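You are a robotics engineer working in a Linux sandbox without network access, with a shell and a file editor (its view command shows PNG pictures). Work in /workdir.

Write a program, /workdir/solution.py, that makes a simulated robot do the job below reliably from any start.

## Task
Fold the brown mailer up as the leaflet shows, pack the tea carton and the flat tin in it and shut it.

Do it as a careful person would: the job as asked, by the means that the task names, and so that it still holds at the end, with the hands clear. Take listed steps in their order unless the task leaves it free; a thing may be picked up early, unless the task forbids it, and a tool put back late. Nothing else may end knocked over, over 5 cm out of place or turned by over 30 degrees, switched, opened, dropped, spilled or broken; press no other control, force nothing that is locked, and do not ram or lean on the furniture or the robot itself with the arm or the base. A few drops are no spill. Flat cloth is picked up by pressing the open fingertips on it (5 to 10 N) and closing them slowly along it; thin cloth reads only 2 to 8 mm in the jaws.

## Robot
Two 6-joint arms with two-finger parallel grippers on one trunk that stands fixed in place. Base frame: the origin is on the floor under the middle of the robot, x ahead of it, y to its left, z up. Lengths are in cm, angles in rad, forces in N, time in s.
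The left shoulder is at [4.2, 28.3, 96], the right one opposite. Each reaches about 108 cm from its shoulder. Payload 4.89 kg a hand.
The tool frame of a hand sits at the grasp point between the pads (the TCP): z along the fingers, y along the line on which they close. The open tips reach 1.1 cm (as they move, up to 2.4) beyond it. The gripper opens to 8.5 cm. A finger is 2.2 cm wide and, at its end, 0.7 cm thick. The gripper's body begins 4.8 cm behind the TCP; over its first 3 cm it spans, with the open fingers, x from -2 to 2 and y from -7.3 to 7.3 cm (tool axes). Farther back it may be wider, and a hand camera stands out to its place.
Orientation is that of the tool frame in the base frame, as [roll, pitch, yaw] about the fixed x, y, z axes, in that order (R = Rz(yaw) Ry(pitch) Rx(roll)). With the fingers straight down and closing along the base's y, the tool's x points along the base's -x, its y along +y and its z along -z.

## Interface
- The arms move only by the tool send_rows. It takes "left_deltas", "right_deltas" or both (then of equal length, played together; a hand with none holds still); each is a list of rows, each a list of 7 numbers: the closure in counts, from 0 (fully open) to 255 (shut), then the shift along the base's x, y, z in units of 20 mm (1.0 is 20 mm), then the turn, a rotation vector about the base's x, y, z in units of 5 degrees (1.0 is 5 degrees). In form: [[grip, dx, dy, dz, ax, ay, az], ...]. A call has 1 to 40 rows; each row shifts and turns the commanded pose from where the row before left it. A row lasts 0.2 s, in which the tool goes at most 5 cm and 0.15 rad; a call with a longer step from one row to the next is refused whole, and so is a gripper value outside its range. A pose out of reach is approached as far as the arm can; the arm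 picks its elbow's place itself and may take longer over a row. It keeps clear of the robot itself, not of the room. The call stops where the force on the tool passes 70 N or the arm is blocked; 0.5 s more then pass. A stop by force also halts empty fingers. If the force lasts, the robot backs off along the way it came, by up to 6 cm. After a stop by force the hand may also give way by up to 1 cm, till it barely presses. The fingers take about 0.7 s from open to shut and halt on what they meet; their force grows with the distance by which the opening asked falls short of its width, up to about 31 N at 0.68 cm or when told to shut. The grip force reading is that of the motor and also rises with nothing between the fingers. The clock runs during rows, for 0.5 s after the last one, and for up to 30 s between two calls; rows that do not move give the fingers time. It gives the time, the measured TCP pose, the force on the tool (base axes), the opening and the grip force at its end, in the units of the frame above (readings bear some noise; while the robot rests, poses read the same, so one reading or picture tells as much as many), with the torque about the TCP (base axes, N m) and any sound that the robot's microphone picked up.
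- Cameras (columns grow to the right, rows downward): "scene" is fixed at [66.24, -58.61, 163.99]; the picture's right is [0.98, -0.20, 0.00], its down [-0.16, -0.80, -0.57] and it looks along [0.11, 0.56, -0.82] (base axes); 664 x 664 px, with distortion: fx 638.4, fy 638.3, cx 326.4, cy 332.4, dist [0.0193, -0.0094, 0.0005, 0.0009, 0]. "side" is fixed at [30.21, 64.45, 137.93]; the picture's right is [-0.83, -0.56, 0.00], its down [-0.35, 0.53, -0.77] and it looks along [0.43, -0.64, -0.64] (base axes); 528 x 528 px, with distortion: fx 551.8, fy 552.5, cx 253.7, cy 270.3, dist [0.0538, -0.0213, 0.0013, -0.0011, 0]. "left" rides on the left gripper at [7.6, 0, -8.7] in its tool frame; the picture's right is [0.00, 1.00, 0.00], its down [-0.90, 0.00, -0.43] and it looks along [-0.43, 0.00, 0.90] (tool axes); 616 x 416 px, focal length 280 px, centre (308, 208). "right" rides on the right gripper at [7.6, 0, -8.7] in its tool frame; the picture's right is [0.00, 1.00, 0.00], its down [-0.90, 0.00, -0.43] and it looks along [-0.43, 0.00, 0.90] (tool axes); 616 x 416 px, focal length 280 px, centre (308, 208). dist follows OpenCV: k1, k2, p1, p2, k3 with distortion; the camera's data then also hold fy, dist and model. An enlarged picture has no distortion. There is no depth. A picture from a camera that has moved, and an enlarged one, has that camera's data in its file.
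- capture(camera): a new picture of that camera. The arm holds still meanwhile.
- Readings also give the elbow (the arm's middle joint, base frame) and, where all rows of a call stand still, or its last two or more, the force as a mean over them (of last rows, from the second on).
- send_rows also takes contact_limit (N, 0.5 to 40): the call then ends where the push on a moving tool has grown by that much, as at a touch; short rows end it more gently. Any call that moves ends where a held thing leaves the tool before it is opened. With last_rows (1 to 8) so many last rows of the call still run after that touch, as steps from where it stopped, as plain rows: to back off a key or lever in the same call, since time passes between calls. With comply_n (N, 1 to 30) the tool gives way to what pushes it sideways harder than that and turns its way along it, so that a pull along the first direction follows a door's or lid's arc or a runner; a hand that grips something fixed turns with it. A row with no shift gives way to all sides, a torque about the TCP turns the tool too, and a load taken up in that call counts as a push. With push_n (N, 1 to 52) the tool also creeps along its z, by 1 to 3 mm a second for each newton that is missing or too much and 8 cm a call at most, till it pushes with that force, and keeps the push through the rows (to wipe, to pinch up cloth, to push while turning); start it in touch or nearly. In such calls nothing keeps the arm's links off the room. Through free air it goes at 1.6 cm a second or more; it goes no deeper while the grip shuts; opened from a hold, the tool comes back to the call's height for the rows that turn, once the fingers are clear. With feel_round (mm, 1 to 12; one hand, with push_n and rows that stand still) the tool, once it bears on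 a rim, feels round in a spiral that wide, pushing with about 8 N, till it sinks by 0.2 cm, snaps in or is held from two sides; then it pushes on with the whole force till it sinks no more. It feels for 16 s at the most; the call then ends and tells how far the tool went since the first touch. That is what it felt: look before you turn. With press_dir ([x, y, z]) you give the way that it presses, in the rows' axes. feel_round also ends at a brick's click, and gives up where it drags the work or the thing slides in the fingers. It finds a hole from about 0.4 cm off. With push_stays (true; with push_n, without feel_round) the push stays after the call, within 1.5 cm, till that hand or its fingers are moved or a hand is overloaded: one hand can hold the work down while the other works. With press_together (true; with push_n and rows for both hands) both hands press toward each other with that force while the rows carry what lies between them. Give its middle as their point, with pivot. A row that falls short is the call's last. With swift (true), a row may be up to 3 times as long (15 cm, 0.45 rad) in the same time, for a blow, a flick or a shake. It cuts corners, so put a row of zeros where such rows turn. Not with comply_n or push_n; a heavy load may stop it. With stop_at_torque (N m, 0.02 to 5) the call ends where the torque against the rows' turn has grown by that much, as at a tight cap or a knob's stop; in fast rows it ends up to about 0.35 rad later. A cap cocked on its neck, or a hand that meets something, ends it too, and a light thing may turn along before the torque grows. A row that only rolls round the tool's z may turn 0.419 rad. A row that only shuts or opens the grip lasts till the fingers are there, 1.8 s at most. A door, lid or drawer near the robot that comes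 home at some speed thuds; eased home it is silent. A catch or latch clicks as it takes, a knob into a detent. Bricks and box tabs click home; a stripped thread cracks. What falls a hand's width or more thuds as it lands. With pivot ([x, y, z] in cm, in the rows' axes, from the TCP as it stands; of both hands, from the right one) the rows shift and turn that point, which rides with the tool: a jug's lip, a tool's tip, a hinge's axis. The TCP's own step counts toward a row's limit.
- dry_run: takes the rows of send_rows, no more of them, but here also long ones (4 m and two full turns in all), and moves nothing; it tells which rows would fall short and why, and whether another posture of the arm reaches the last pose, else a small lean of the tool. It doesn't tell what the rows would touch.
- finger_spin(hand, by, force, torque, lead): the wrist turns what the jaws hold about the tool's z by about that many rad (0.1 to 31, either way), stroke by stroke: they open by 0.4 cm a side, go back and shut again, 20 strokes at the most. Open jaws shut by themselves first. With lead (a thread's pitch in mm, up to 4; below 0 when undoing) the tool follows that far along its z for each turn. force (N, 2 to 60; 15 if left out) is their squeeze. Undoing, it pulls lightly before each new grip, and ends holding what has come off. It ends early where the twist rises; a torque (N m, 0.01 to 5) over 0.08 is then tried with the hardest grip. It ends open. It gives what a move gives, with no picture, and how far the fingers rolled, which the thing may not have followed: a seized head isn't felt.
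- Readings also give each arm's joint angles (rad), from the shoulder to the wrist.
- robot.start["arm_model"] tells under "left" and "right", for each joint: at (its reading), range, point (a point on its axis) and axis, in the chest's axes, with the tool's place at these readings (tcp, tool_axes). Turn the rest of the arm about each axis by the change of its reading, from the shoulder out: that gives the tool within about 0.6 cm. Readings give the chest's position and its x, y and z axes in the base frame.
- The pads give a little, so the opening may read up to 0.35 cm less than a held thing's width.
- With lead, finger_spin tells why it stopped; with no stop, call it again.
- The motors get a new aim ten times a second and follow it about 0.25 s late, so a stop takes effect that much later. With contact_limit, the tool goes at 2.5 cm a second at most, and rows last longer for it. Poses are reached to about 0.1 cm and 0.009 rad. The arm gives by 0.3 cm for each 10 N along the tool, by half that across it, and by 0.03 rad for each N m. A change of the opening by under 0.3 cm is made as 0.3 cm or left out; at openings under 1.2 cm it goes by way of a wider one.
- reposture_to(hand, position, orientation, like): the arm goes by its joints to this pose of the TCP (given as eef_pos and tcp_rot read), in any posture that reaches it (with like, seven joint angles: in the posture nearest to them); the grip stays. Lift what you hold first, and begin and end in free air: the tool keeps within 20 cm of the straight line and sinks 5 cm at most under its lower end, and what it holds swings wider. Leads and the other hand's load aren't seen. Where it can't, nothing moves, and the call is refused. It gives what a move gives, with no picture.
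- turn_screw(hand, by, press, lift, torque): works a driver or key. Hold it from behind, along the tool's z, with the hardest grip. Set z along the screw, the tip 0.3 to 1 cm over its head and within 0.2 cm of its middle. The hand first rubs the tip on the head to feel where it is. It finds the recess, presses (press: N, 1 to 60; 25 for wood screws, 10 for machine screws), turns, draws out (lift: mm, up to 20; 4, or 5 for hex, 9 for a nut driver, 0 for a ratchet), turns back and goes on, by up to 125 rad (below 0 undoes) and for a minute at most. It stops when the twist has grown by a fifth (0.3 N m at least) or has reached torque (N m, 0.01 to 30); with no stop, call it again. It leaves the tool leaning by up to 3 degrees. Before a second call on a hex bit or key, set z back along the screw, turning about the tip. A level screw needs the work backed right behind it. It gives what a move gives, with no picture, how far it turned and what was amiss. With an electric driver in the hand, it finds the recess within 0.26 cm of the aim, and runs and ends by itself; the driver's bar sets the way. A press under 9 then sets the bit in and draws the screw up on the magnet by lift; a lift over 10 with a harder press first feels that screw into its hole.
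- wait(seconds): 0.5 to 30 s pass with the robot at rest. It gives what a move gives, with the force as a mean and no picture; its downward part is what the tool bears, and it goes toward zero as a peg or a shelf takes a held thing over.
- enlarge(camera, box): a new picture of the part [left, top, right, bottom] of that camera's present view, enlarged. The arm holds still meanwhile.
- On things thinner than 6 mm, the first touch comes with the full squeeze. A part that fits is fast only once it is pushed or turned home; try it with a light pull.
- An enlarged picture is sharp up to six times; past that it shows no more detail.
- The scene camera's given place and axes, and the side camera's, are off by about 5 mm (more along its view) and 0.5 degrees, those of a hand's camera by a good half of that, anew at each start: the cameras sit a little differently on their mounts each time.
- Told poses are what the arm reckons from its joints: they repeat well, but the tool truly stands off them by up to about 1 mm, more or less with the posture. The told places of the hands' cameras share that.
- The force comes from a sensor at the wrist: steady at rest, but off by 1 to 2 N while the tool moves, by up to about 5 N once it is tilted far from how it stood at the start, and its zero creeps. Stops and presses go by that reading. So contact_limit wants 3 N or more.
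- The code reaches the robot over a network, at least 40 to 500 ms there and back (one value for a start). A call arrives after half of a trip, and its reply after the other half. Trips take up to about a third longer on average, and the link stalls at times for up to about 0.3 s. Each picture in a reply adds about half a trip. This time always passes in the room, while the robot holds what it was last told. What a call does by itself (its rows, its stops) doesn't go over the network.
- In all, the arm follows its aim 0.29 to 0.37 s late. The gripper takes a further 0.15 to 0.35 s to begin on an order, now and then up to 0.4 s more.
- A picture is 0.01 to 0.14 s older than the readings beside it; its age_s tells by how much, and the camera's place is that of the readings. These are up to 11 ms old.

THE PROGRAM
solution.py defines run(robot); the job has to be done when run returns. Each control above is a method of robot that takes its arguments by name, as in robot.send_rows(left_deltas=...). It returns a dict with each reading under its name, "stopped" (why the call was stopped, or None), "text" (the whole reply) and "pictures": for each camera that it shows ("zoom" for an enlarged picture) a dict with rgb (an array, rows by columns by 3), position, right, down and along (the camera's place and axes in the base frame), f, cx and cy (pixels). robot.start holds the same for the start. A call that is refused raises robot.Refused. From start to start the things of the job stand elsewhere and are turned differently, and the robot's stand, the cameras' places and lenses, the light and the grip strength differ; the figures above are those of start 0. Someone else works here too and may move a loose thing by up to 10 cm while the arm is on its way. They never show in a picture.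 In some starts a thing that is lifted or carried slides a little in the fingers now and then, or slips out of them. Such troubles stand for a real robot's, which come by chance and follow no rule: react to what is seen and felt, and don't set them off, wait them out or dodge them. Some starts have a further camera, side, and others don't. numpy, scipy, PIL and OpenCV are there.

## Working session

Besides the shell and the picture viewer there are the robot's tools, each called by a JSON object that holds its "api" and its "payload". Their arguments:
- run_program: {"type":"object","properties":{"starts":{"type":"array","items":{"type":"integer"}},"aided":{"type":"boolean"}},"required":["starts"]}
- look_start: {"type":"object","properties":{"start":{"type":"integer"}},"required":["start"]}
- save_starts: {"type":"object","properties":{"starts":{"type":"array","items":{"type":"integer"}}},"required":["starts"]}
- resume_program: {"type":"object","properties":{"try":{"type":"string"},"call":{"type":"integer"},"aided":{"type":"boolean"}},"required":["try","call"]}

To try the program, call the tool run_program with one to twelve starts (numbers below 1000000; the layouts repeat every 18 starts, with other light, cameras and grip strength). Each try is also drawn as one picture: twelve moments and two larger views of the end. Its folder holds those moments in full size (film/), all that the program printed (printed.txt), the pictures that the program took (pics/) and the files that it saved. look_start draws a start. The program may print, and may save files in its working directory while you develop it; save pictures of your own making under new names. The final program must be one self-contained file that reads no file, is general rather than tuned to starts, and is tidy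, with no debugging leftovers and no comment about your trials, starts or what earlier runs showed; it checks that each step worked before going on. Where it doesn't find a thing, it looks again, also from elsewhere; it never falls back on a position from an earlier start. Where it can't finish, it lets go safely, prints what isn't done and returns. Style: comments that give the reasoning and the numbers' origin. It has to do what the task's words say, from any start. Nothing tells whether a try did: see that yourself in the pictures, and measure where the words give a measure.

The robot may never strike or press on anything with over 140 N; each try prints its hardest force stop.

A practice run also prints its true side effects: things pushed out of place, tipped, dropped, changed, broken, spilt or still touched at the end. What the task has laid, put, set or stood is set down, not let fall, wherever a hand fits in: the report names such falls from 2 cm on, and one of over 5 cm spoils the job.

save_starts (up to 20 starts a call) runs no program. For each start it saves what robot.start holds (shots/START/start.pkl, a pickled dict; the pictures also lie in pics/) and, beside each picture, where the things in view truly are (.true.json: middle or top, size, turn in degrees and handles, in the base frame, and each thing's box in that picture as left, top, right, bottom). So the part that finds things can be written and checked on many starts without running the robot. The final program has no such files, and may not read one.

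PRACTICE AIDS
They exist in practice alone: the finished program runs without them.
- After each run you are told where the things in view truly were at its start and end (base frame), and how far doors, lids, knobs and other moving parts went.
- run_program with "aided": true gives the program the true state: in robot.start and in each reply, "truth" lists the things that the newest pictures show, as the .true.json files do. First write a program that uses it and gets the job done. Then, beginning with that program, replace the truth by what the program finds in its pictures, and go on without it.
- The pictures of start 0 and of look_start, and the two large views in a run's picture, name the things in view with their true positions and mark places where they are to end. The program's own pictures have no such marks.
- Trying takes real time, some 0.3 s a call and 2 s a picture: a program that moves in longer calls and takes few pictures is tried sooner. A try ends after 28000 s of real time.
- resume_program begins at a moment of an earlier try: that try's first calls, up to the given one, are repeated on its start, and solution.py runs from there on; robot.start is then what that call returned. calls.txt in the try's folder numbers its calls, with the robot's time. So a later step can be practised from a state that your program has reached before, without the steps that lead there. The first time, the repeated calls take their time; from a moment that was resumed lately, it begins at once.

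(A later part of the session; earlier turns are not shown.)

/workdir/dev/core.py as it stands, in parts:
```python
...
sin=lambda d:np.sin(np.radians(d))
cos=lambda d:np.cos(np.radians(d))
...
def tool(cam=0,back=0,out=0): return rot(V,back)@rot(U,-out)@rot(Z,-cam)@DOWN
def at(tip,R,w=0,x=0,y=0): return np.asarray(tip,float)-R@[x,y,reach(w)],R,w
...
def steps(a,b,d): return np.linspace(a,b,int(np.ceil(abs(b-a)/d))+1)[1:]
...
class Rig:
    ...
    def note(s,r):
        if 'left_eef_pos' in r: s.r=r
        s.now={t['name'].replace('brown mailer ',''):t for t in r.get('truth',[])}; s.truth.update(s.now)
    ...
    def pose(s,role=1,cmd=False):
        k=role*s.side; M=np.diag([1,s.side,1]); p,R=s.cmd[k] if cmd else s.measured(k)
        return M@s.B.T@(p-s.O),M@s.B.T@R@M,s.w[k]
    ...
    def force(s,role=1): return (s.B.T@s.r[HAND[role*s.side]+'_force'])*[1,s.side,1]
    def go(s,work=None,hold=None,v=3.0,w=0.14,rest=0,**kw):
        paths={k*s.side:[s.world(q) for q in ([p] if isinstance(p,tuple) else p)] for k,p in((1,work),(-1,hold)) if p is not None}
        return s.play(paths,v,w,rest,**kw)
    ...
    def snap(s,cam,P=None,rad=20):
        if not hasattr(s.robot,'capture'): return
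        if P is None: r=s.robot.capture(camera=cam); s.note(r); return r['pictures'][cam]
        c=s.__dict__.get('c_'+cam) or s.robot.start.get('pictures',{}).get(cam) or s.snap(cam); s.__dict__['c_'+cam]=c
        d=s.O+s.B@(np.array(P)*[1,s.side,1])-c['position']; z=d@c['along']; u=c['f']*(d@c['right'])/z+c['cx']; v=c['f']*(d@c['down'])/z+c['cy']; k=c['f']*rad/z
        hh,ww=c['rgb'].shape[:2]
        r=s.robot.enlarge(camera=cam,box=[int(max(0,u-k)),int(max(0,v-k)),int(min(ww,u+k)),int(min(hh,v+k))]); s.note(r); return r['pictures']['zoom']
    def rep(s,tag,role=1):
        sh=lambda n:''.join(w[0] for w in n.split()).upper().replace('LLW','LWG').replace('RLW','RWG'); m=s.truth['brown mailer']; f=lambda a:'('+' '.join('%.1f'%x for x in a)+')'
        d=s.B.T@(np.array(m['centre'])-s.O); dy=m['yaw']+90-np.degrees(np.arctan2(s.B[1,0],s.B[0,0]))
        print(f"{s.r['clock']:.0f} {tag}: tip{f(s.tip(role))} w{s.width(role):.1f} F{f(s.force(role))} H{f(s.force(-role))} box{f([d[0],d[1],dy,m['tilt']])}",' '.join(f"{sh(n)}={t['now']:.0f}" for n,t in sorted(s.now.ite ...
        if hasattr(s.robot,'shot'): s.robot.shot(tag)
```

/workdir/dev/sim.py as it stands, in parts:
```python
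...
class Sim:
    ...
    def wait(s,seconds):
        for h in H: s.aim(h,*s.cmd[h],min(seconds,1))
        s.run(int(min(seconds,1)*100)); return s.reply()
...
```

View /workdir/dev/out/a.png

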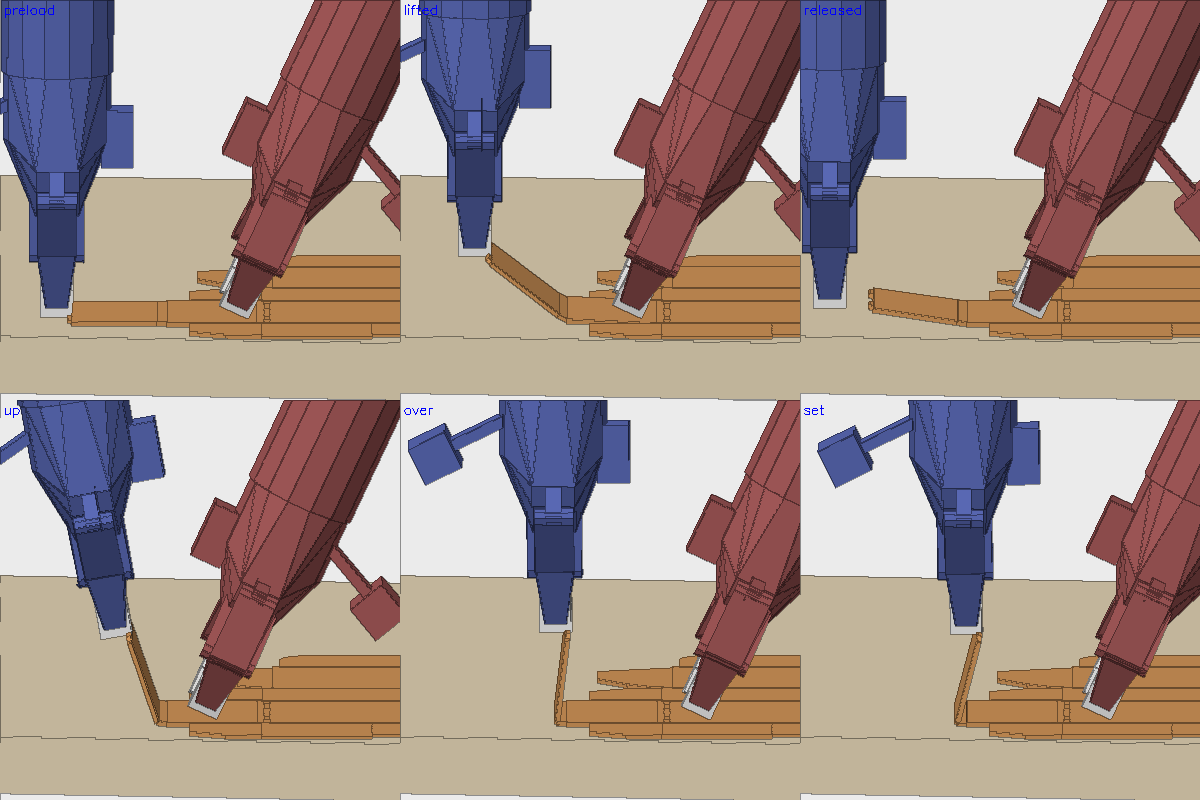

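```bash
cd /workdir/dev; cat > st1.py <<'E'
def preload(g,pose,d,want=6):
    """pose(k): k cm further along d"""
    f0=g.force(); k=.15
    for i in range(6):
        g.go(pose(k),v=.6); f=-(g.force()-f0)@d
        if f>want-1.5: break
        k+=min(.4,(want-f)*.06)
    return k,f
def side_pre(g):
    # inner wall folded over on the pinned outer wall
    R=tool(cam=90); x=-1.1
    g.go(at((0,23,10),R,0,x),v=4.5)
    Rh=tool(cam=-90,out=-25); P=lambda v,z:at((0,v,z),Rh,8.5,1.1)
    g.go(hold=[P(9.8,10),P(9.8,1.2)],v=4.5); g.go(hold=P(9.8,-.6),v=.7)
    g.go([at((0,22.6,1),R,0,x),at((0,22.6,.05),R,0,x)],v=2)
    k,f=preload(g,lambda k:at((0,22-k,.05),R,0,x),-V); g.rep('preload')
    def arc(a,r,out=0,dz=0): return at((0,15.7+r*cos(a),.05+r*sin(a)+dz),tool(cam=90,out=out),0,x)
    g.go([arc(a,6.3-k) for a in steps(0,50,8)],v=.8); g.rep('lifted')
    g.go([arc(45,7.5),arc(3,7.5)],v=2); g.rep('released')
    g.go([arc(a,r,o) for a,r,o in((4,6,20),(15,5.3,30),(35,4.8,30),(60,4.5,25),(80,4.5,15),(95,4.5,10))],v=1.5); g.rep('up')
    g.go(hold=[P(9.8,1),P(3,1)]); g.go(hold=P(3,-.4),v=.7)
    for a,r,dz in((110,4.5,0),(130,4.5,.3),(150,4.5,.6),(165,4.5,.8),(180,4.5,.9)):
        g.go(arc(a,r,0,dz),v=1.5); g.rep('over %d'%a)
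    g.go([arc(150,4.6,0,.6),arc(120,6),arc(100,9)],v=2); g.rep('set')
E
python go.py st1.py 'side_pre(g)' view='0,2,10,(0,13,6)' to=pre cols=5 px=330
```

```text
11 preload: tip(-0.0 22.9 0.1) w0.0 F(0.0 5.3 0.1) H(-0.0 -2.7 4.6) box(0.0 -0.2 0.0 0.0) 
13 lifted: tip(0.0 20.7 4.7) w0.0 F(-0.0 3.6 0.8) H(0.0 -1.9 3.1) box(0.0 -0.8 0.2 0.0) LIW=10 LOW=2 LWT=29
14 released: tip(-0.0 24.3 0.4) w0.0 F(0.0 0.0 -0.0) H(0.0 -0.9 3.7) box(0.0 -0.8 0.2 0.0) LWT=11
17 up: tip(0.0 16.4 4.4) w0.0 F(0.0 2.8 1.5) H(0.0 -1.6 3.8) box(0.0 -0.9 0.1 0.0) LIW=12 LWT=71
20 over 110: tip(0.0 15.3 4.3) w0.0 F(-0.0 1.8 1.1) H(-0.0 7.9 20.3) box(0.3 -3.9 0.9 0.0) LIW=9 LWT=59
21 over 130: tip(-0.1 13.9 4.0) w0.0 F(-4.8 2.7 5.7) H(0.1 6.9 18.1) box(0.3 -3.9 0.9 0.0) LIW=12 LWT=69
21 over 150: tip(-0.0 12.9 2.9) w0.0 F(-0.1 1.7 1.7) H(0.1 6.1 16.1) box(0.3 -3.9 0.9 0.0) LIW=13 LWT=78
22 over 165: tip(-0.0 12.6 2.9) w0.0 F(0.0 10.3 29.4) H(0.1 3.3 12.1) box(0.3 -3.9 0.9 0.0) LIW=9 LWT=85
23 over 180: tip(0.0 12.5 2.9) w0.0 F(0.0 13.8 64.3) H(0.0 1.7 10.5) box(0.3 -3.9 0.9 0.0) LIW=3 LWT=91
25 set: tip(-0.0 15.2 8.9) w0.0 F(0.0 0.0 -0.0) H(-0.0 1.4 8.2) box(0.3 -4.0 0.9 0.0) LIW=2 LWT=45
real 6 s, sim 25 s, max force 67
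```

View /workdir/dev/out/a.png

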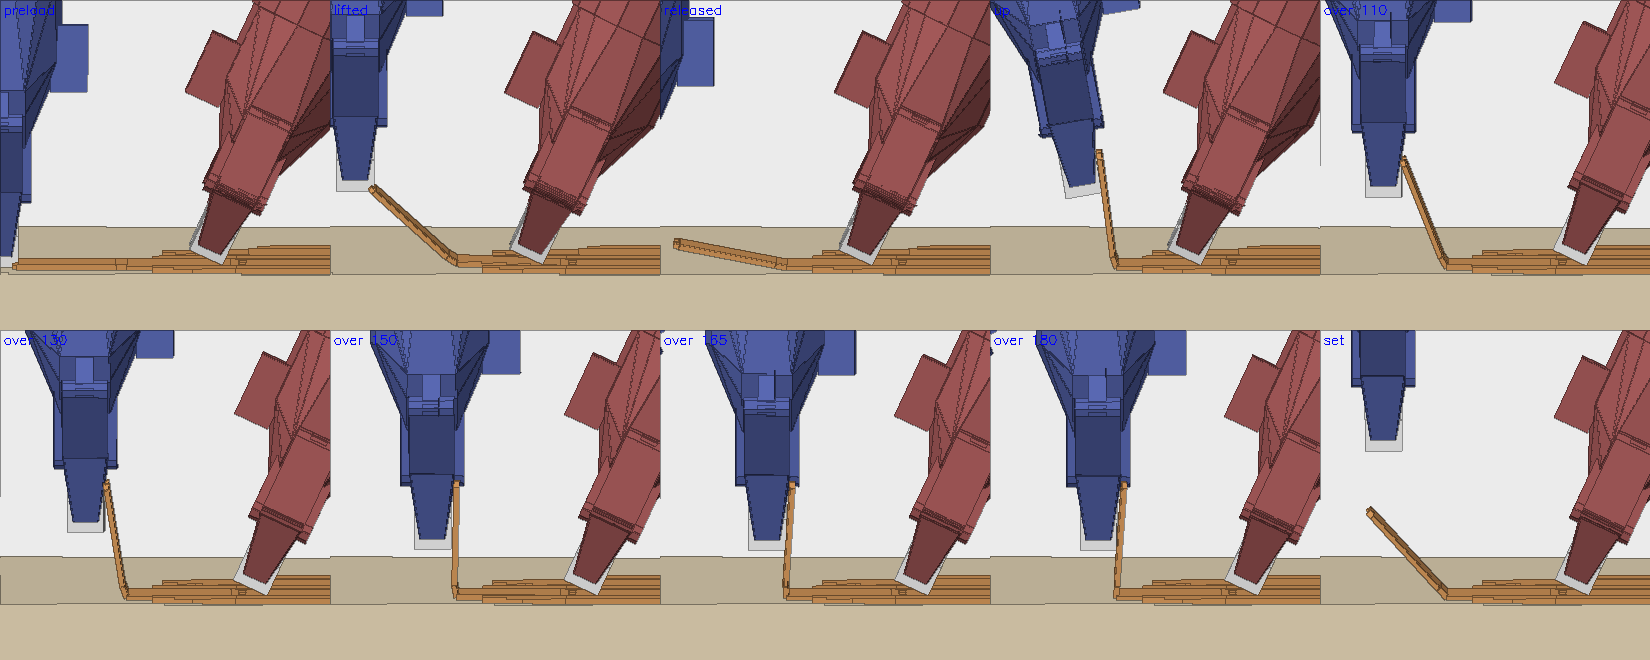

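```bash
cd /workdir/dev; python go.py st1.py '
Rh=tool(cam=-90,out=-25); P=lambda v,z:at((0,v,z),Rh,8.5,1.1)
g.go(hold=[P(9.8,10),P(9.8,1.2)],v=4.5)
for z in (.2,0,-.2,-.4,-.6,-.8):
    g.go(hold=P(9.8,z),v=.7); g.rep(str(z),-1)
' view='-90,2,10,(0,9,6)' cols=6 px=280 con=1
```

```text
5 0.2: tip(-0.0 10.8 0.8) w8.5 F(-0.0 1.3 4.3) H(0.0 0.0 -0.0) box(0.0 0.0 0.0 0.0) 
      {'rightap-left_outer_wall': 2.2, 'rightbp-left_outer_wall': 2.2}
5 0: tip(-0.0 10.8 0.7) w8.5 F(-0.0 3.3 10.4) H(0.0 0.0 -0.0) box(0.0 0.0 0.0 0.0) 
      {'rightap-left_outer_wall': 5.2, 'rightbp-left_outer_wall': 5.2}
6 -0.2: tip(-0.0 10.8 0.7) w8.5 F(-0.0 5.1 16.1) H(0.0 0.0 -0.0) box(0.0 0.0 0.0 0.0) 
      {'rightap-left_outer_wall': 7.9, 'rightbp-left_outer_wall': 8.0}
7 -0.4: tip(-0.0 10.8 0.6) w8.4 F(-0.0 6.9 20.3) H(0.0 0.0 -0.0) box(-0.0 -0.0 0.0 0.1) 
      {'rightap-left_outer_wall': 10.0, 'rightbp-left_outer_wall': 10.0}
7 -0.6: tip(0.0 10.9 0.0) w8.2 F(0.0 4.5 11.4) H(0.0 0.0 -0.0) box(-0.0 -0.0 0.0 0.0) 
      {'rightap-left_outer_wall': 5.6, 'rightbp-left_outer_wall': 5.6}
8 -0.8: tip(0.0 10.9 -0.3) w8.0 F(0.0 4.4 9.9) H(0.0 0.0 -0.0) box(-0.0 -0.0 0.0 0.0) 
      {'rightap-left_outer_wall': 4.9, 'rightbp-left_outer_wall': 4.9}
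real 2 s, sim 8 s, max force 24
```

View /workdir/dev/out/a.png

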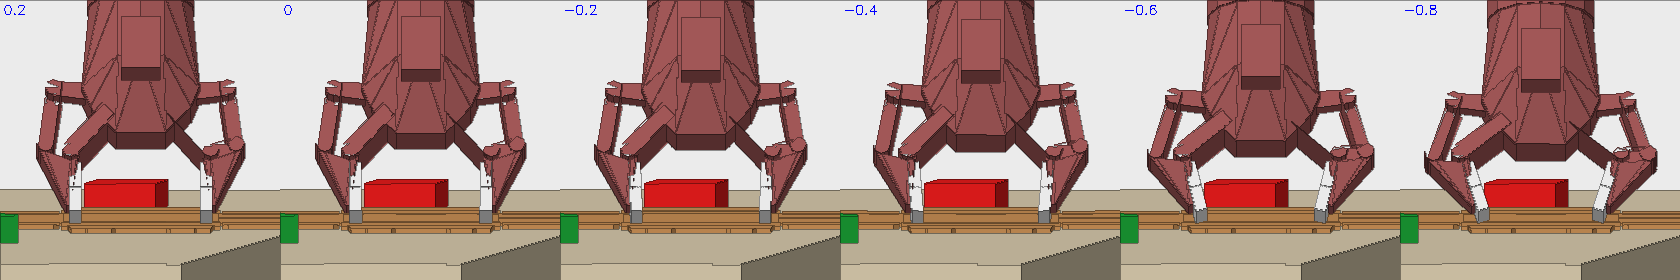

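```bash
cd /workdir/dev; cat > st1.py <<'E'
def preload(g,pose,d,want=6):
    """pose(k): k cm further along d"""
    f0=g.force(); k=.15
    for i in range(6):
        g.go(pose(k),v=.6); f=-(g.force()-f0)@d
        if f>want-1.5: break
        k+=min(.4,(want-f)*.06)
    return k,f
Rh=tool(cam=-90,out=-25); PH=lambda v,z:at((0,v,z),Rh,8.5,1.1)
def side_pre(g):
    # inner wall folded over on the pinned outer wall
    R=tool(cam=90); x=-1.1; P=PH
    g.go(at((0,23,10),R,0,x),v=4.5)
    g.go(hold=[P(9.8,10),P(9.8,1.2)],v=4.5); g.go(hold=P(9.8,-.2),v=.7)
    g.go([at((0,22.6,1),R,0,x),at((0,22.6,.05),R,0,x)],v=2)
    k,f=preload(g,lambda k:at((0,22-k,.05),R,0,x),-V); g.rep('preload')
    def arc(a,r,out=0,dz=0): return at((0,15.5+r*cos(a),.05+r*sin(a)+dz),tool(cam=90,out=out),0,x)
    g.go([arc(a,6.5-k) for a in steps(0,50,8)],v=.8); g.rep('lifted')
    g.go([arc(45,7.5),arc(3,7.5)],v=2); g.rep('released')
    g.go([arc(a,r,o) for a,r,o in((4,6,20),(15,5.3,30),(35,4.8,30),(60,4.5,25),(80,4.5,15),(95,4.5,10))],v=1.5); g.rep('up')
    g.go(arc(40,5,20)); g.go(hold=[P(9.8,1),P(3,1)]); g.go(hold=P(3,-.2),v=.7); g.rep('moved')
    g.go([arc(70,4.8,10),arc(95,4.8,0)],v=1.5)
    for a,r,dz in((110,4.8,0),(130,4.8,.3),(150,4.8,.6),(165,4.8,.7),(178,4.8,.7)):
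        g.go(arc(a,r,0,dz),v=1.5); g.rep('over %d'%a)
    g.go([arc(150,4.6,0,.6),arc(120,5),arc(90,5),arc(70,6)],v=2); g.rep('set')
def side_root(g):
    # pinch the standing inner wall, lift the outer wall by it
    R=lambda o:tool(out=o)
    def P(a,w,o=0,up=0): return at(np.array([0,9.09+6.3*cos(a),.15+6.3*sin(a)])+np.array([0,sin(o),cos(o)])*(3+up),R(o),w)
    g.go([at((0,19,11),tool(cam=90)),P(0,4,0,6)],hold=[PH(3,1),PH(-2,1),PH(-2,-.2)],v=3); g.go(P(0,4)); g.go(P(0,0),rest=4); g.rep('pinched')
    g.go([P(a,0,-a*.15) for a in steps(0,60,10)],v=1.5); g.rep('root 60')
    g.go([P(a,0,a*.3) for a in steps(60,28,10)],v=1.5); g.go(P(28,5,8),rest=4); g.go(P(28,5,8,5)); g.rep('root set')
def side_roll(g):
    def P(v,z,w,o): return at((0,v,z),tool(out=o),w,0,w/2)   # outer pad's inner tip edge
    g.go([P(19,13,8.5,20),P(17.5,6,8.5,30),P(15.5,2,8.5,40)]); g.rep('under')
    for a in ((13.5,3.2,8.5,40),(12,3.8,8.5,35),(10.5,4.2,8.5,35),(9.3,4.5,8.5,30),(9.3,4.5,5.5,30),(9.3,4.5,4.5,10),(9.3,3.5,4,0),(9.3,3,2.5,0),(9.3,3,1.5,0),(9.3,3,.9,0)):
        g.go(P(*a),v=1,rest=2); g.rep(str(a))
    g.go(P(9.3,2.6,.9,0),v=.5); g.rep('down'); g.go(at((0,8.75,4),tool(),4),rest=3); g.rep('open')
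E
python go.py st1.py 'side_pre(g);side_root(g)' view='0,2,10,(0,13,6)' to=pre cols=7 px=260;python go.py st1.py 'side_roll(g)' view='0,2,10,(0,9,6)' from=pre cols=7 px=260 out=b; python -c "
import cv2,numpy as np; cv2.imwrite('out/a.png',np.vstack([cv2.imread('out/a.png'),cv2.imread('out/b.png')]))"
```

```text
10 preload: tip(-0.0 23.0 0.1) w0.0 F(-0.0 4.7 0.1) H(0.0 0.7 10.1) box(0.0 -0.1 0.0 0.0) 
12 lifted: tip(-0.0 20.8 5.0) w0.0 F(-0.0 5.7 3.7) H(0.0 -1.4 7.1) box(0.0 -0.1 0.0 0.0) LIW=16 LWT=34
13 released: tip(-0.0 24.1 0.4) w0.0 F(0.0 0.0 -0.0) H(0.0 -0.6 6.5) box(0.0 -0.1 0.0 0.0) LIW=3 LWT=13
16 up: tip(-0.0 16.2 4.4) w0.0 F(0.0 2.7 0.7) H(0.0 -0.6 6.3) box(0.0 -0.2 0.0 0.0) LIW=17 LOW=2 LWT=76
19 moved: tip(0.0 20.4 2.9) w0.0 F(0.0 0.3 0.0) H(0.0 6.4 16.9) box(0.0 -0.2 0.0 0.0) LIW=6 LWT=40
21 over 110: tip(-0.0 15.0 4.6) w0.0 F(0.0 2.3 1.3) H(-0.0 4.2 13.2) box(0.0 -0.2 0.0 0.0) LIW=17 LOW=3 LWT=92
22 over 130: tip(0.0 13.6 4.1) w0.0 F(0.0 2.5 1.0) H(0.0 3.5 12.0) box(0.0 -0.2 0.0 0.0) LIW=17 LOW=5 LWT=111
23 over 150: tip(-0.0 12.5 3.1) w0.0 F(0.0 2.6 1.2) H(-0.0 3.0 11.1) box(0.0 -0.2 0.0 0.0) LIW=17 LOW=4 LWT=130
24 over 165: tip(0.0 12.0 2.0) w0.0 F(0.0 2.3 1.6) H(-0.0 2.7 10.4) box(0.0 -0.2 0.0 0.0) LIW=17 LWT=144
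24 over 178: tip(-0.0 11.8 1.0) w0.0 F(0.0 -1.0 3.0) H(-0.0 2.4 9.8) box(0.0 -0.2 0.0 0.0) LIW=19 LWT=155
26 set: tip(0.0 18.6 5.7) w0.0 F(0.0 0.0 -0.0) H(-0.0 1.6 8.3) box(0.0 -0.2 0.0 0.0) LIW=5 LWT=82
32 pinched: tip(-0.0 15.3 3.1) w0.3 F(-0.0 -3.8 0.2) H(-0.0 3.9 12.0) box(0.0 -0.2 0.0 0.0) LIW=8 LWT=81
34 root 60: tip(0.0 11.8 8.4) w0.3 F(-0.1 0.9 -3.9) H(-0.1 2.5 10.6) box(0.0 -0.2 0.1 0.2) LIW=-2 LOW=57 LWT=45
38 root set: tip(-0.0 15.8 11.0) w4.9 F(0.0 0.0 -0.0) H(0.0 1.0 7.3) box(0.0 -0.2 0.1 0.0) LIW=5 LOW=25 LWT=80
real 10 s, sim 38 s, max force 19
40 under: tip(-0.0 12.2 4.7) w8.5 F(0.0 0.0 -0.0) H(0.0 0.7 6.9) box(0.0 0.0 0.0 0.0) LIW=5 LOW=25 LWT=81
42 (13.5, 3.2, 8.5, 40): tip(0.0 10.3 5.9) w8.5 F(0.0 1.1 -0.2) H(0.0 0.5 6.6) box(0.0 0.0 0.0 0.0) LIW=5 LOW=38 LWT=82
43 (12, 3.8, 8.5, 35): tip(0.0 8.6 6.2) w8.5 F(0.0 2.0 -0.2) H(-0.0 0.3 6.5) box(0.0 -0.0 0.0 0.0) LIW=5 LOW=53 LWT=82
44 (10.5, 4.2, 8.5, 35): tip(0.0 7.1 6.7) w8.5 F(-0.0 3.3 0.9) H(-0.0 -0.4 6.1) box(0.0 -0.0 0.0 0.0) LIW=5 LOW=71 LWT=82
  !! ARMS t=44.5 ('near fb cam', np.float64(1.3))
46 (9.3, 4.5, 8.5, 30): tip(0.0 5.7 6.6) w8.5 F(-0.0 2.7 -0.2) H(-0.0 -0.3 6.1) box(0.0 -0.0 0.0 0.0) LIW=5 LOW=88 LWT=82
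47 (9.3, 4.5, 5.5, 30): tip(0.0 7.0 5.9) w5.5 F(0.0 2.6 -1.0) H(-0.0 -0.2 6.0) box(0.0 -0.0 0.0 0.0) LIW=5 LOW=88 LWT=82
48 (9.3, 4.5, 4.5, 10): tip(-0.0 7.1 4.9) w4.4 F(0.0 2.0 0.1) H(0.0 -0.2 6.0) box(0.0 -0.0 0.0 0.0) LIW=8 LOW=89 LWT=101
  !! ARMS t=48.4 ('near link cam', np.float64(1.3))
50 (9.3, 3.5, 4, 0): tip(-0.0 7.3 3.6) w3.9 F(-0.0 1.4 2.3) H(-0.0 -0.1 6.0) box(0.0 -0.0 0.0 0.0) LIW=12 LOW=89 LWT=120
51 (9.3, 3, 2.5, 0): tip(0.0 8.1 3.1) w2.4 F(-0.0 1.7 2.6) H(-0.0 -0.1 6.0) box(0.0 -0.0 0.0 0.0) LIW=14 LOW=89 LWT=137
52 (9.3, 3, 1.5, 0): tip(-0.0 8.5 3.1) w2.0 F(0.0 -0.3 2.1) H(0.0 0.1 6.0) box(0.0 -0.0 0.0 0.0) LIW=10 LOW=86 LWT=146
53 (9.3, 3, 0.9, 0): tip(-0.0 8.7 3.1) w1.9 F(0.0 -3.3 2.6) H(-0.0 1.8 6.6) box(-0.0 0.1 -0.0 0.0) LIW=6 LOW=85 LWT=151
54 down: tip(0.0 8.8 3.1) w1.9 F(0.1 -1.6 15.4) H(-0.0 1.5 6.5) box(-0.0 0.1 -0.0 0.0) LIW=5 LOW=84 LWT=152
55 open: tip(0.0 8.8 4.0) w3.9 F(0.0 0.7 1.4) H(-0.0 0.6 6.2) box(-0.0 0.1 -0.0 0.0) LIW=12 LOW=77 LWT=125
real 5 s, sim 55 s, max force 16
```

View /workdir/dev/out/a.png

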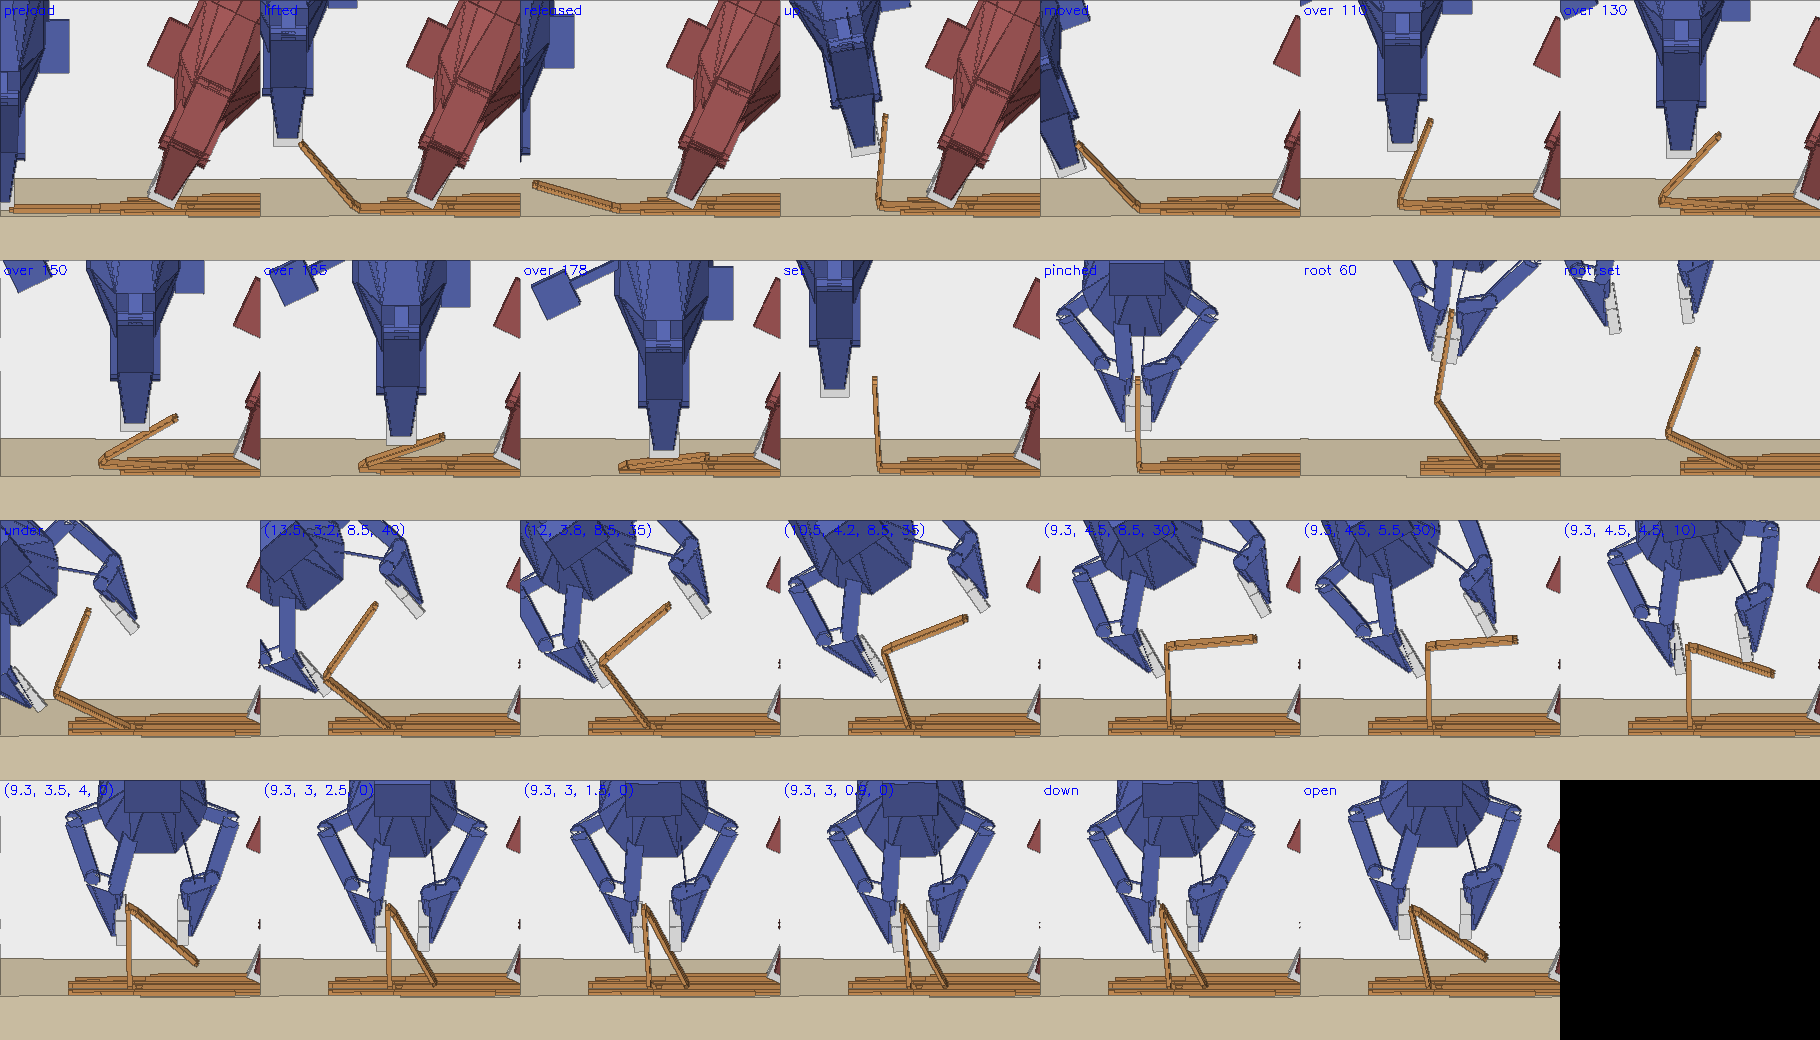

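```bash
cd /workdir/dev; cat > e7.py <<'E'
def run(robot):
    g=Rig(robot); side_pre(g); g.snap('side',(0,12,4),12)
    def arc(a,r,out=0,dz=0): return at((0,15.5+r*cos(a),.05+r*sin(a)+dz),tool(cam=90,out=out),0,-1.1)
    g.go([arc(a,4.8,0,dz) for a,dz in((95,0),(110,0),(130,.3),(150,.6),(165,.7),(178,.7))],v=2); g.rep('again'); g.note(robot.wait(seconds=10)); g.rep('held')
    g.go([arc(150,4.6,0,.6),arc(120,5),arc(90,5),arc(70,6)],v=2); g.rep('set2'); g.snap('side',(0,12,4),12); g.rep('snap')
    side_root(g); side_roll(g); g.snap('side',(0,9,4),12); g.rep('snap')
    g.go(at((0,20,18),tool(),8.5),hold=PH(-2,3))
    for w in (8.5,5):
        for z in (1,.1,-.2,-.5,-.8,1):
            g.go(hold=at((0,-2,z),Rh,w,1.1),v=1,rest=2); g.rep('press %.1f'%z,-1)
            if z==-.8: g.snap('left')
E
cat core.py st1.py e7.py > ../solution.py
```

```text
(no output)
```

{"api": "run_program", "payload": {"starts": [11,3], "aided": true}}

```text
start 11: the program crashed; ended at 11 s after 5 calls; force stops 0; side effects: mailer left side is still touched; mailer left inner is still touched; picture: runs/011_start11/film.png
truly, at the start (base frame, cm): brown mailer middle [58.9, -9.8, 74.1], turned -83.0 degrees; tea carton middle [68.1, 33.9, 75.0], turned 32.0 degrees; brown mailer inside top [59.3, -9.7, 74.3], turned -83.0 degrees; flat tin middle [63.4, -38.1, 74.9], turned 90.0 degrees; brown mailer left inner wall middle [56.5, 9.3, 74.1], turned to 0.0 degrees (shut 90.0, open 0.0); brown mailer left wall top middle [56.9, 5.9, 74.1], turned to 0.0 degrees (shut 90.0, open 0.0); brown mailer left back ear middle [66.0, 2.4, 74.1], turned to 0.0 degrees (shut 90.0, open 0.0); brown mailer left outer wall middle [57.4, 2.4, 74.1], turned to -0.0 degrees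 (shut 90.0, open 0.0); brown mailer left lid wing middle [74.8, 2.6, 74.1], turned to 0.0 degrees (shut 90.0, open 0.0); brown mailer right inner wall middle [61.3, -28.8, 74.1], turned to 0.0 degrees (shut 90.0, open 0.0); brown mailer left front ear middle [49.0, 0.3, 74.1], turned to -0.0 degrees (shut 90.0, open 0.0); brown mailer right wall top middle [60.9, -25.4, 74.1], turned to 0.0 degrees (shut 90.0, open 0.0); brown mailer right outer wall middle [60.5, -21.9, 74.1], turned to -0.0 degrees (shut 90.0, open 0.0); brown mailer back wall middle [67.6, -8.7, 74.1], turned to -0.0 degrees (shut 90.0, open 0.0); brown mailer right back ear middle [68.8, -19.8, 74.1], turned to 0.0 degrees (shut 90.0, open 0.0); brown mailer right front ear middle [51.8, -21.9, 74.1], turned to -0.0 degrees (shut 90.0, open 0.0)
truly, at the end (base frame, cm): brown mailer middle [59.0, -9.8, 74.1], turned -83.0 degrees; tea carton middle [68.1, 33.9, 75.0], turned 32.0 degrees; brown mailer inside top [59.4, -9.8, 74.3], turned -83.0 degrees; flat tin middle [63.4, -38.1, 74.9], turned 90.0 degrees; brown mailer left outer wall middle [57.4, 2.3, 74.1], turned to -0.0 degrees (shut 90.0, open 0.0); brown mailer left inner wall middle [56.6, 9.2, 74.2], turned to -0.0 degrees (shut 90.0, open 0.0); brown mailer left wall top middle [57.0, 5.8, 74.1], turned to 0.0 degrees (shut 90.0, open 0.0); brown mailer left front ear middle [49.1, 0.2, 74.2], turned to 0.0 degrees (shut 90.0, open 0.0); brown mailer left back ear middle [66.1, 2.3, 74.2], turned to 0.0 degrees (shut 90.0, open 0.0); brown mailer front wall middle [50.4, -10.9, 74.2], turned to 0.0 degrees (shut 90.0, open 0.0); brown mailer back wall middle [67.6, -8.8, 74.2], turned to -0.0 degrees (shut 90.0, open 0.0); brown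 mailer left lid wing middle [74.8, 2.5, 74.2], turned to 0.0 degrees (shut 90.0, open 0.0); brown mailer lid middle [76.1, -7.7, 74.2], turned to -0.0 degrees (shut 90.0, open 0.0); brown mailer right outer wall middle [60.5, -22.0, 74.2], turned to 0.0 degrees (shut 90.0, open 0.0); brown mailer right front ear middle [51.9, -22.0, 74.2], turned to 0.0 degrees (shut 90.0, open 0.0); brown mailer right back ear middle [68.9, -19.9, 74.2], turned to 0.0 degrees (shut 90.0, open 0.0)
truly, parts that move: brown mailer left inner wall turns from 90 (shut) to 0 (open) degrees: 0 at the start, 0 to 0 on the way, -0 at the end; brown mailer left wall top turns from 90 (shut) to 0 (open) degrees: 0 at the start, 0 to 0 on the way, 0 at the end; brown mailer left back ear turns from 90 (shut) to 0 (open) degrees: 0 at the start, 0 to 0 on the way, 0 at the end; brown mailer left outer wall turns from 90 (shut) to 0 (open) degrees: -0 at the start, -0 to -0 on the way, -0 at the end; brown mailer left lid wing turns from 90 (shut) to 0 (open) degrees: 0 at the start, 0 to 0 on the way, 0 at the end; brown mailer right inner wall turns from 90 (shut) to 0 (open) degrees: 0 at the start, 0 to 0 on the way, 0 at the end; brown mailer left front ear turns from 90 (shut) to 0 (open) degrees: -0 at the start, -0 to -0 on the way, 0 at the end; brown mailer right wall top turns from 90 (shut) to 0 (open) degrees: 0 at the start, 0 to 0 on the way, 0 at the end
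11 preload: tip(-0.0 23.2 0.0) w0.0 F(1.2 8.0 1.1) H(-1.7 -3.8 9.3) box(0.1 -0.0 -0.2 0.0) 
Traceback (most recent call last):
  File "solution.py", line 118, in run
    g=Rig(robot); side_pre(g); g.snap('side',(0,12,4),12)
                  ~~~~~~~~^^^
  File "solution.py", line 94, in side_pre
    k,f=preload(g,lambda k:at((0,22-k,.05),R,0,x),-V); g.rep('preload')
                                                       ~~~~~^^^^^^^^^^^
  File "solution.py", line 78, in rep
    if hasattr(s.robot,'shot'): s.robot.shot(tag)
                                ~~~~~~~~~~~~^^^^^
TypeError: Robot.__getattr__.<locals>.call() takes 0 positional arguments but 1 was given

start 3: the program crashed; ended at 14 s after 5 calls; force stops 0; side effects: mailer left side is still touched; mailer left inner is still touched; picture: runs/011_start3/film.png
truly, at the start (base frame, cm): brown mailer middle [37.3, -9.6, 74.1], turned -93.0 degrees; tea carton middle [41.3, 24.7, 75.0], turned 154.0 degrees; brown mailer inside top [37.7, -9.6, 74.3], turned -93.0 degrees; flat tin middle [42.5, -42.5, 74.9], turned -111.0 degrees; brown mailer left lid wing middle [55.0, -0.1, 74.1], turned to 0.0 degrees (shut 90.0, open 0.0); brown mailer left back ear middle [46.4, 1.2, 74.1], turned to 0.0 degrees (shut 90.0, open 0.0); brown mailer left inner wall middle [38.2, 9.6, 74.1], turned to 0.0 degrees (shut 90.0, open 0.0); brown mailer left wall top middle [38.0, 6.1, 74.1], turned to 0.0 degrees (shut 90.0, open 0.0); mailer leaflet middle [80.3, -2.2, 87.3], turned -79.0 degrees; brown mailer lid middle [54.5, -10.4, 74.1], turned to -0.0 degrees (shut 90.0, open 0.0); brown mailer left outer wall middle [37.9, 2.7, 74.1], turned to -0.0 degrees (shut 90.0, open 0.0); brown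 mailer tuck flap middle [62.7, -10.8, 74.1], turned to -0.0 degrees (shut 90.0, open 0.0); brown mailer back wall middle [46.0, -10.0, 74.1], turned to -0.0 degrees (shut 90.0, open 0.0); brown mailer left front ear middle [29.2, 2.0, 74.1], turned to -0.0 degrees (shut 90.0, open 0.0); brown mailer right lid wing middle [54.0, -20.7, 74.1], turned to 0.0 degrees (shut 90.0, open 0.0); brown mailer right back ear middle [45.3, -21.2, 74.1], turned to 0.0 degrees (shut 90.0, open 0.0)
truly, at the end (base frame, cm): brown mailer middle [37.3, -9.7, 74.1], turned -93.0 degrees; tea carton middle [41.3, 24.7, 75.0], turned 154.0 degrees; brown mailer inside top [37.7, -9.7, 74.3], turned -93.0 degrees; flat tin middle [42.5, -42.5, 74.9], turned -111.0 degrees; brown mailer left outer wall middle [37.9, 2.6, 74.1], turned to -0.0 degrees (shut 90.0, open 0.0); brown mailer left inner wall middle [38.2, 9.5, 74.1], turned to -0.0 degrees (shut 90.0, open 0.0); brown mailer left wall top middle [38.0, 6.0, 74.1], turned to 0.0 degrees (shut 90.0, open 0.0); brown mailer left back ear middle [46.4, 1.1, 74.2], turned to 0.0 degrees (shut 90.0, open 0.0); brown mailer left front ear middle [29.3, 1.9, 74.2], turned to 0.0 degrees (shut 90.0, open 0.0); brown mailer back wall middle [46.0, -10.1, 74.1], turned to -0.0 degrees (shut 90.0, open 0.0); brown mailer front wall middle [28.6, -9.3, 74.2], turned to 0.0 degrees (shut 90.0, open 0.0); brown mailer left lid wing middle [55.0, -0.2, 74.2], turned to 0.0 degrees (shut 90.0, open 0.0); brown mailer lid middle [54.5, -10.5, 74.1], turned to 0.0 degrees (shut 90.0, open 0.0); brown mailer right outer wall middle [36.7, -21.9, 74.2], turned to 0.0 degrees (shut 90.0, open 0.0); brown mailer right back ear middle [45.3, -21.3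, 74.2], turned to 0.0 degrees (shut 90.0, open 0.0); brown mailer right front ear middle [28.2, -20.5, 74.2], turned to -0.0 degrees (shut 90.0, open 0.0)
truly, parts that move: brown mailer left lid wing turns from 90 (shut) to 0 (open) degrees: 0 at the start, 0 to 0 on the way, 0 at the end; brown mailer left back ear turns from 90 (shut) to 0 (open) degrees: 0 at the start, 0 to 0 on the way, 0 at the end; brown mailer left inner wall turns from 90 (shut) to 0 (open) degrees: 0 at the start, 0 to 0 on the way, -0 at the end; brown mailer left wall top turns from 90 (shut) to 0 (open) degrees: 0 at the start, 0 to 0 on the way, 0 at the end; brown mailer lid turns from 90 (shut) to 0 (open) degrees: -0 at the start, -0 to -0 on the way, 0 at the end; brown mailer left outer wall turns from 90 (shut) to 0 (open) degrees: -0 at the start, -0 to -0 on the way, -0 at the end; brown mailer tuck flap turns from 90 (shut) to 0 (open) degrees: -0 at the start, -0 to -0 on the way, -0 at the end; brown mailer back wall turns from 90 (shut) to 0 (open) degrees: -0 at the start, -0 to -0 on the way, -0 at the end
13 preload: tip(-0.0 23.2 0.0) w0.0 F(1.2 8.5 1.1) H(-2.0 -4.3 12.4) box(0.0 -0.1 0.0 0.0) 
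Traceback (most recent call last):
  File "solution.py", line 118, in run
    g=Rig(robot); side_pre(g); g.snap('side',(0,12,4),12)
                  ~~~~~~~~^^^
  File "solution.py", line 94, in side_pre
    k,f=preload(g,lambda k:at((0,22-k,.05),R,0,x),-V); g.rep('preload')
                                                       ~~~~~^^^^^^^^^^^
  File "solution.py", line 78, in rep
    if hasattr(s.robot,'shot'): s.robot.shot(tag)
                                ~~~~~~~~~~~~^^^^^
TypeError: Robot.__getattr__.<locals>.call() takes 0 positional arguments but 1 was given
```

```bash
cd /workdir; ls runs; ls -la --time-style=full-iso runs/01[12]*/
```

```text
002_start0
003_start0
004_start0
005_start6
006_start6
007_start11
008_start11
009_start11
010_start11
011_start11
011_start3
runs/011_start11/:
total 816
drwxr-xr-x  4 agent agent   4096 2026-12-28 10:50:21.904766096 +0000 .
drwxr-xr-x 13 agent agent   4096 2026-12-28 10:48:38.368761729 +0000 ..
-rw-r--r--  1 agent agent     91 1970-01-01 00:00:00.000000000 +0000 calls.txt
drwxr-xr-x  2 agent agent   4096 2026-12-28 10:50:21.896766096 +0000 film
-rw-r--r--  1 agent agent 798073 1970-01-01 00:00:00.000000000 +0000 film.png
drwxr-xr-x  2 agent agent   4096 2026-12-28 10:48:36.817571581 +0000 pics
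-rw-r--r--  1 agent agent    886 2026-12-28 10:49:09.857207133 +0000 printed.txt
-rw-r--r--  1 agent agent   8593 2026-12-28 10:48:36.509696761 +0000 solution.py

runs/011_start3/:
total 932
drwxr-xr-x  4 agent agent   4096 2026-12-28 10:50:28.112766358 +0000 .
drwxr-xr-x 13 agent agent   4096 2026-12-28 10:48:38.368761729 +0000 ..
-rw-r--r--  1 agent agent     92 1970-01-01 00:00:00.000000000 +0000 calls.txt
drwxr-xr-x  2 agent agent   4096 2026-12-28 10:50:28.104766358 +0000 film
-rw-r--r--  1 agent agent 913990 1970-01-01 00:00:00.000000000 +0000 film.png
drwxr-xr-x  2 agent agent   4096 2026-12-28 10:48:38.683381046 +0000 pics
-rw-r--r--  1 agent agent    886 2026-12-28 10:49:12.273422611 +0000 printed.txt
-rw-r--r--  1 agent agent   8593 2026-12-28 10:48:38.375814656 +0000 solution.py
```

```bash
cd /workdir/dev; sed -i "s/if not hasattr(s.robot,'capture'): return/if type(s.robot).__name__=='Sim': return/; s/if hasattr(s.robot,'shot'):/if type(s.robot).__name__=='Sim':/" core.py; python go.py st1.py,e7.py 'run(sim)' view='0,2,10,(0,13,6)' | tail -14; cat core.py st1.py e7.py > ../solution.py
```

```text
60 snap: tip(-0.0 8.8 4.0) w3.9 F(-0.0 0.7 1.5) H(-0.0 1.1 6.5) box(0.0 -0.1 0.0 0.0) LIW=12 LOW=75 LWT=126
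63 press 1.0: tip(0.0 -1.0 1.5) w8.5 F(0.0 0.0 -0.0) H(0.0 0.0 -0.0) box(0.0 -0.1 0.0 0.0) LIW=5 LOW=43 LWT=82
64 press 0.1: tip(-0.0 -1.0 0.8) w8.5 F(0.0 1.8 7.4) H(0.0 0.0 -0.0) box(0.0 -0.1 0.0 0.0) LIW=5 LOW=43 LWT=82
65 press -0.2: tip(0.0 -1.0 0.7) w8.5 F(0.0 5.1 15.9) H(0.0 0.0 -0.0) box(0.0 -0.1 0.0 0.0) LIW=5 LOW=43 LWT=82
66 press -0.5: tip(0.0 -0.9 0.2) w8.3 F(-0.0 5.9 14.5) H(0.0 0.0 -0.0) box(0.0 -0.1 0.0 0.0) LIW=5 LOW=43 LWT=82
67 press -0.8: tip(0.0 -0.9 -0.3) w8.0 F(0.0 3.5 8.8) H(0.0 0.0 -0.0) box(0.0 -0.1 0.0 0.0) LIW=5 LOW=43 LWT=82
69 press 1.0: tip(0.0 -1.0 1.5) w8.5 F(0.0 0.0 -0.0) H(0.0 0.0 -0.0) box(0.0 -0.0 -0.1 0.0) LIW=5 LOW=43 LWT=82
70 press 1.0: tip(0.0 -1.0 1.5) w4.9 F(0.0 0.0 -0.0) H(0.0 0.0 -0.0) box(0.0 -0.0 -0.1 0.0) LIW=5 LOW=43 LWT=82
71 press 0.1: tip(-0.0 -1.0 0.8) w4.9 F(0.0 1.6 7.7) H(0.0 0.0 -0.0) box(0.0 -0.0 -0.1 0.0) LIW=5 LOW=43 LWT=82
72 press -0.2: tip(-0.0 -1.0 0.7) w5.0 F(-0.0 4.5 17.1) H(0.0 0.0 -0.0) box(0.0 -0.0 -0.1 0.0) LIW=5 LOW=43 LWT=82
73 press -0.5: tip(-0.0 -1.0 0.2) w4.9 F(0.0 3.7 9.0) H(0.0 0.0 -0.0) box(0.0 -0.0 -0.1 0.0) LIW=5 LOW=43 LWT=82
74 press -0.8: tip(-0.0 -1.0 -0.2) w4.9 F(0.0 2.1 6.1) H(0.0 0.0 -0.0) box(0.0 -0.1 -0.0 0.0) LIW=5 LOW=43 LWT=82
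76 press 1.0: tip(0.0 -1.0 1.5) w4.9 F(0.0 0.0 -0.0) H(0.0 0.0 -0.0) box(0.0 -0.0 -0.1 0.0) LIW=5 LOW=43 LWT=82
real 21 s, sim 76 s, max force 27
```

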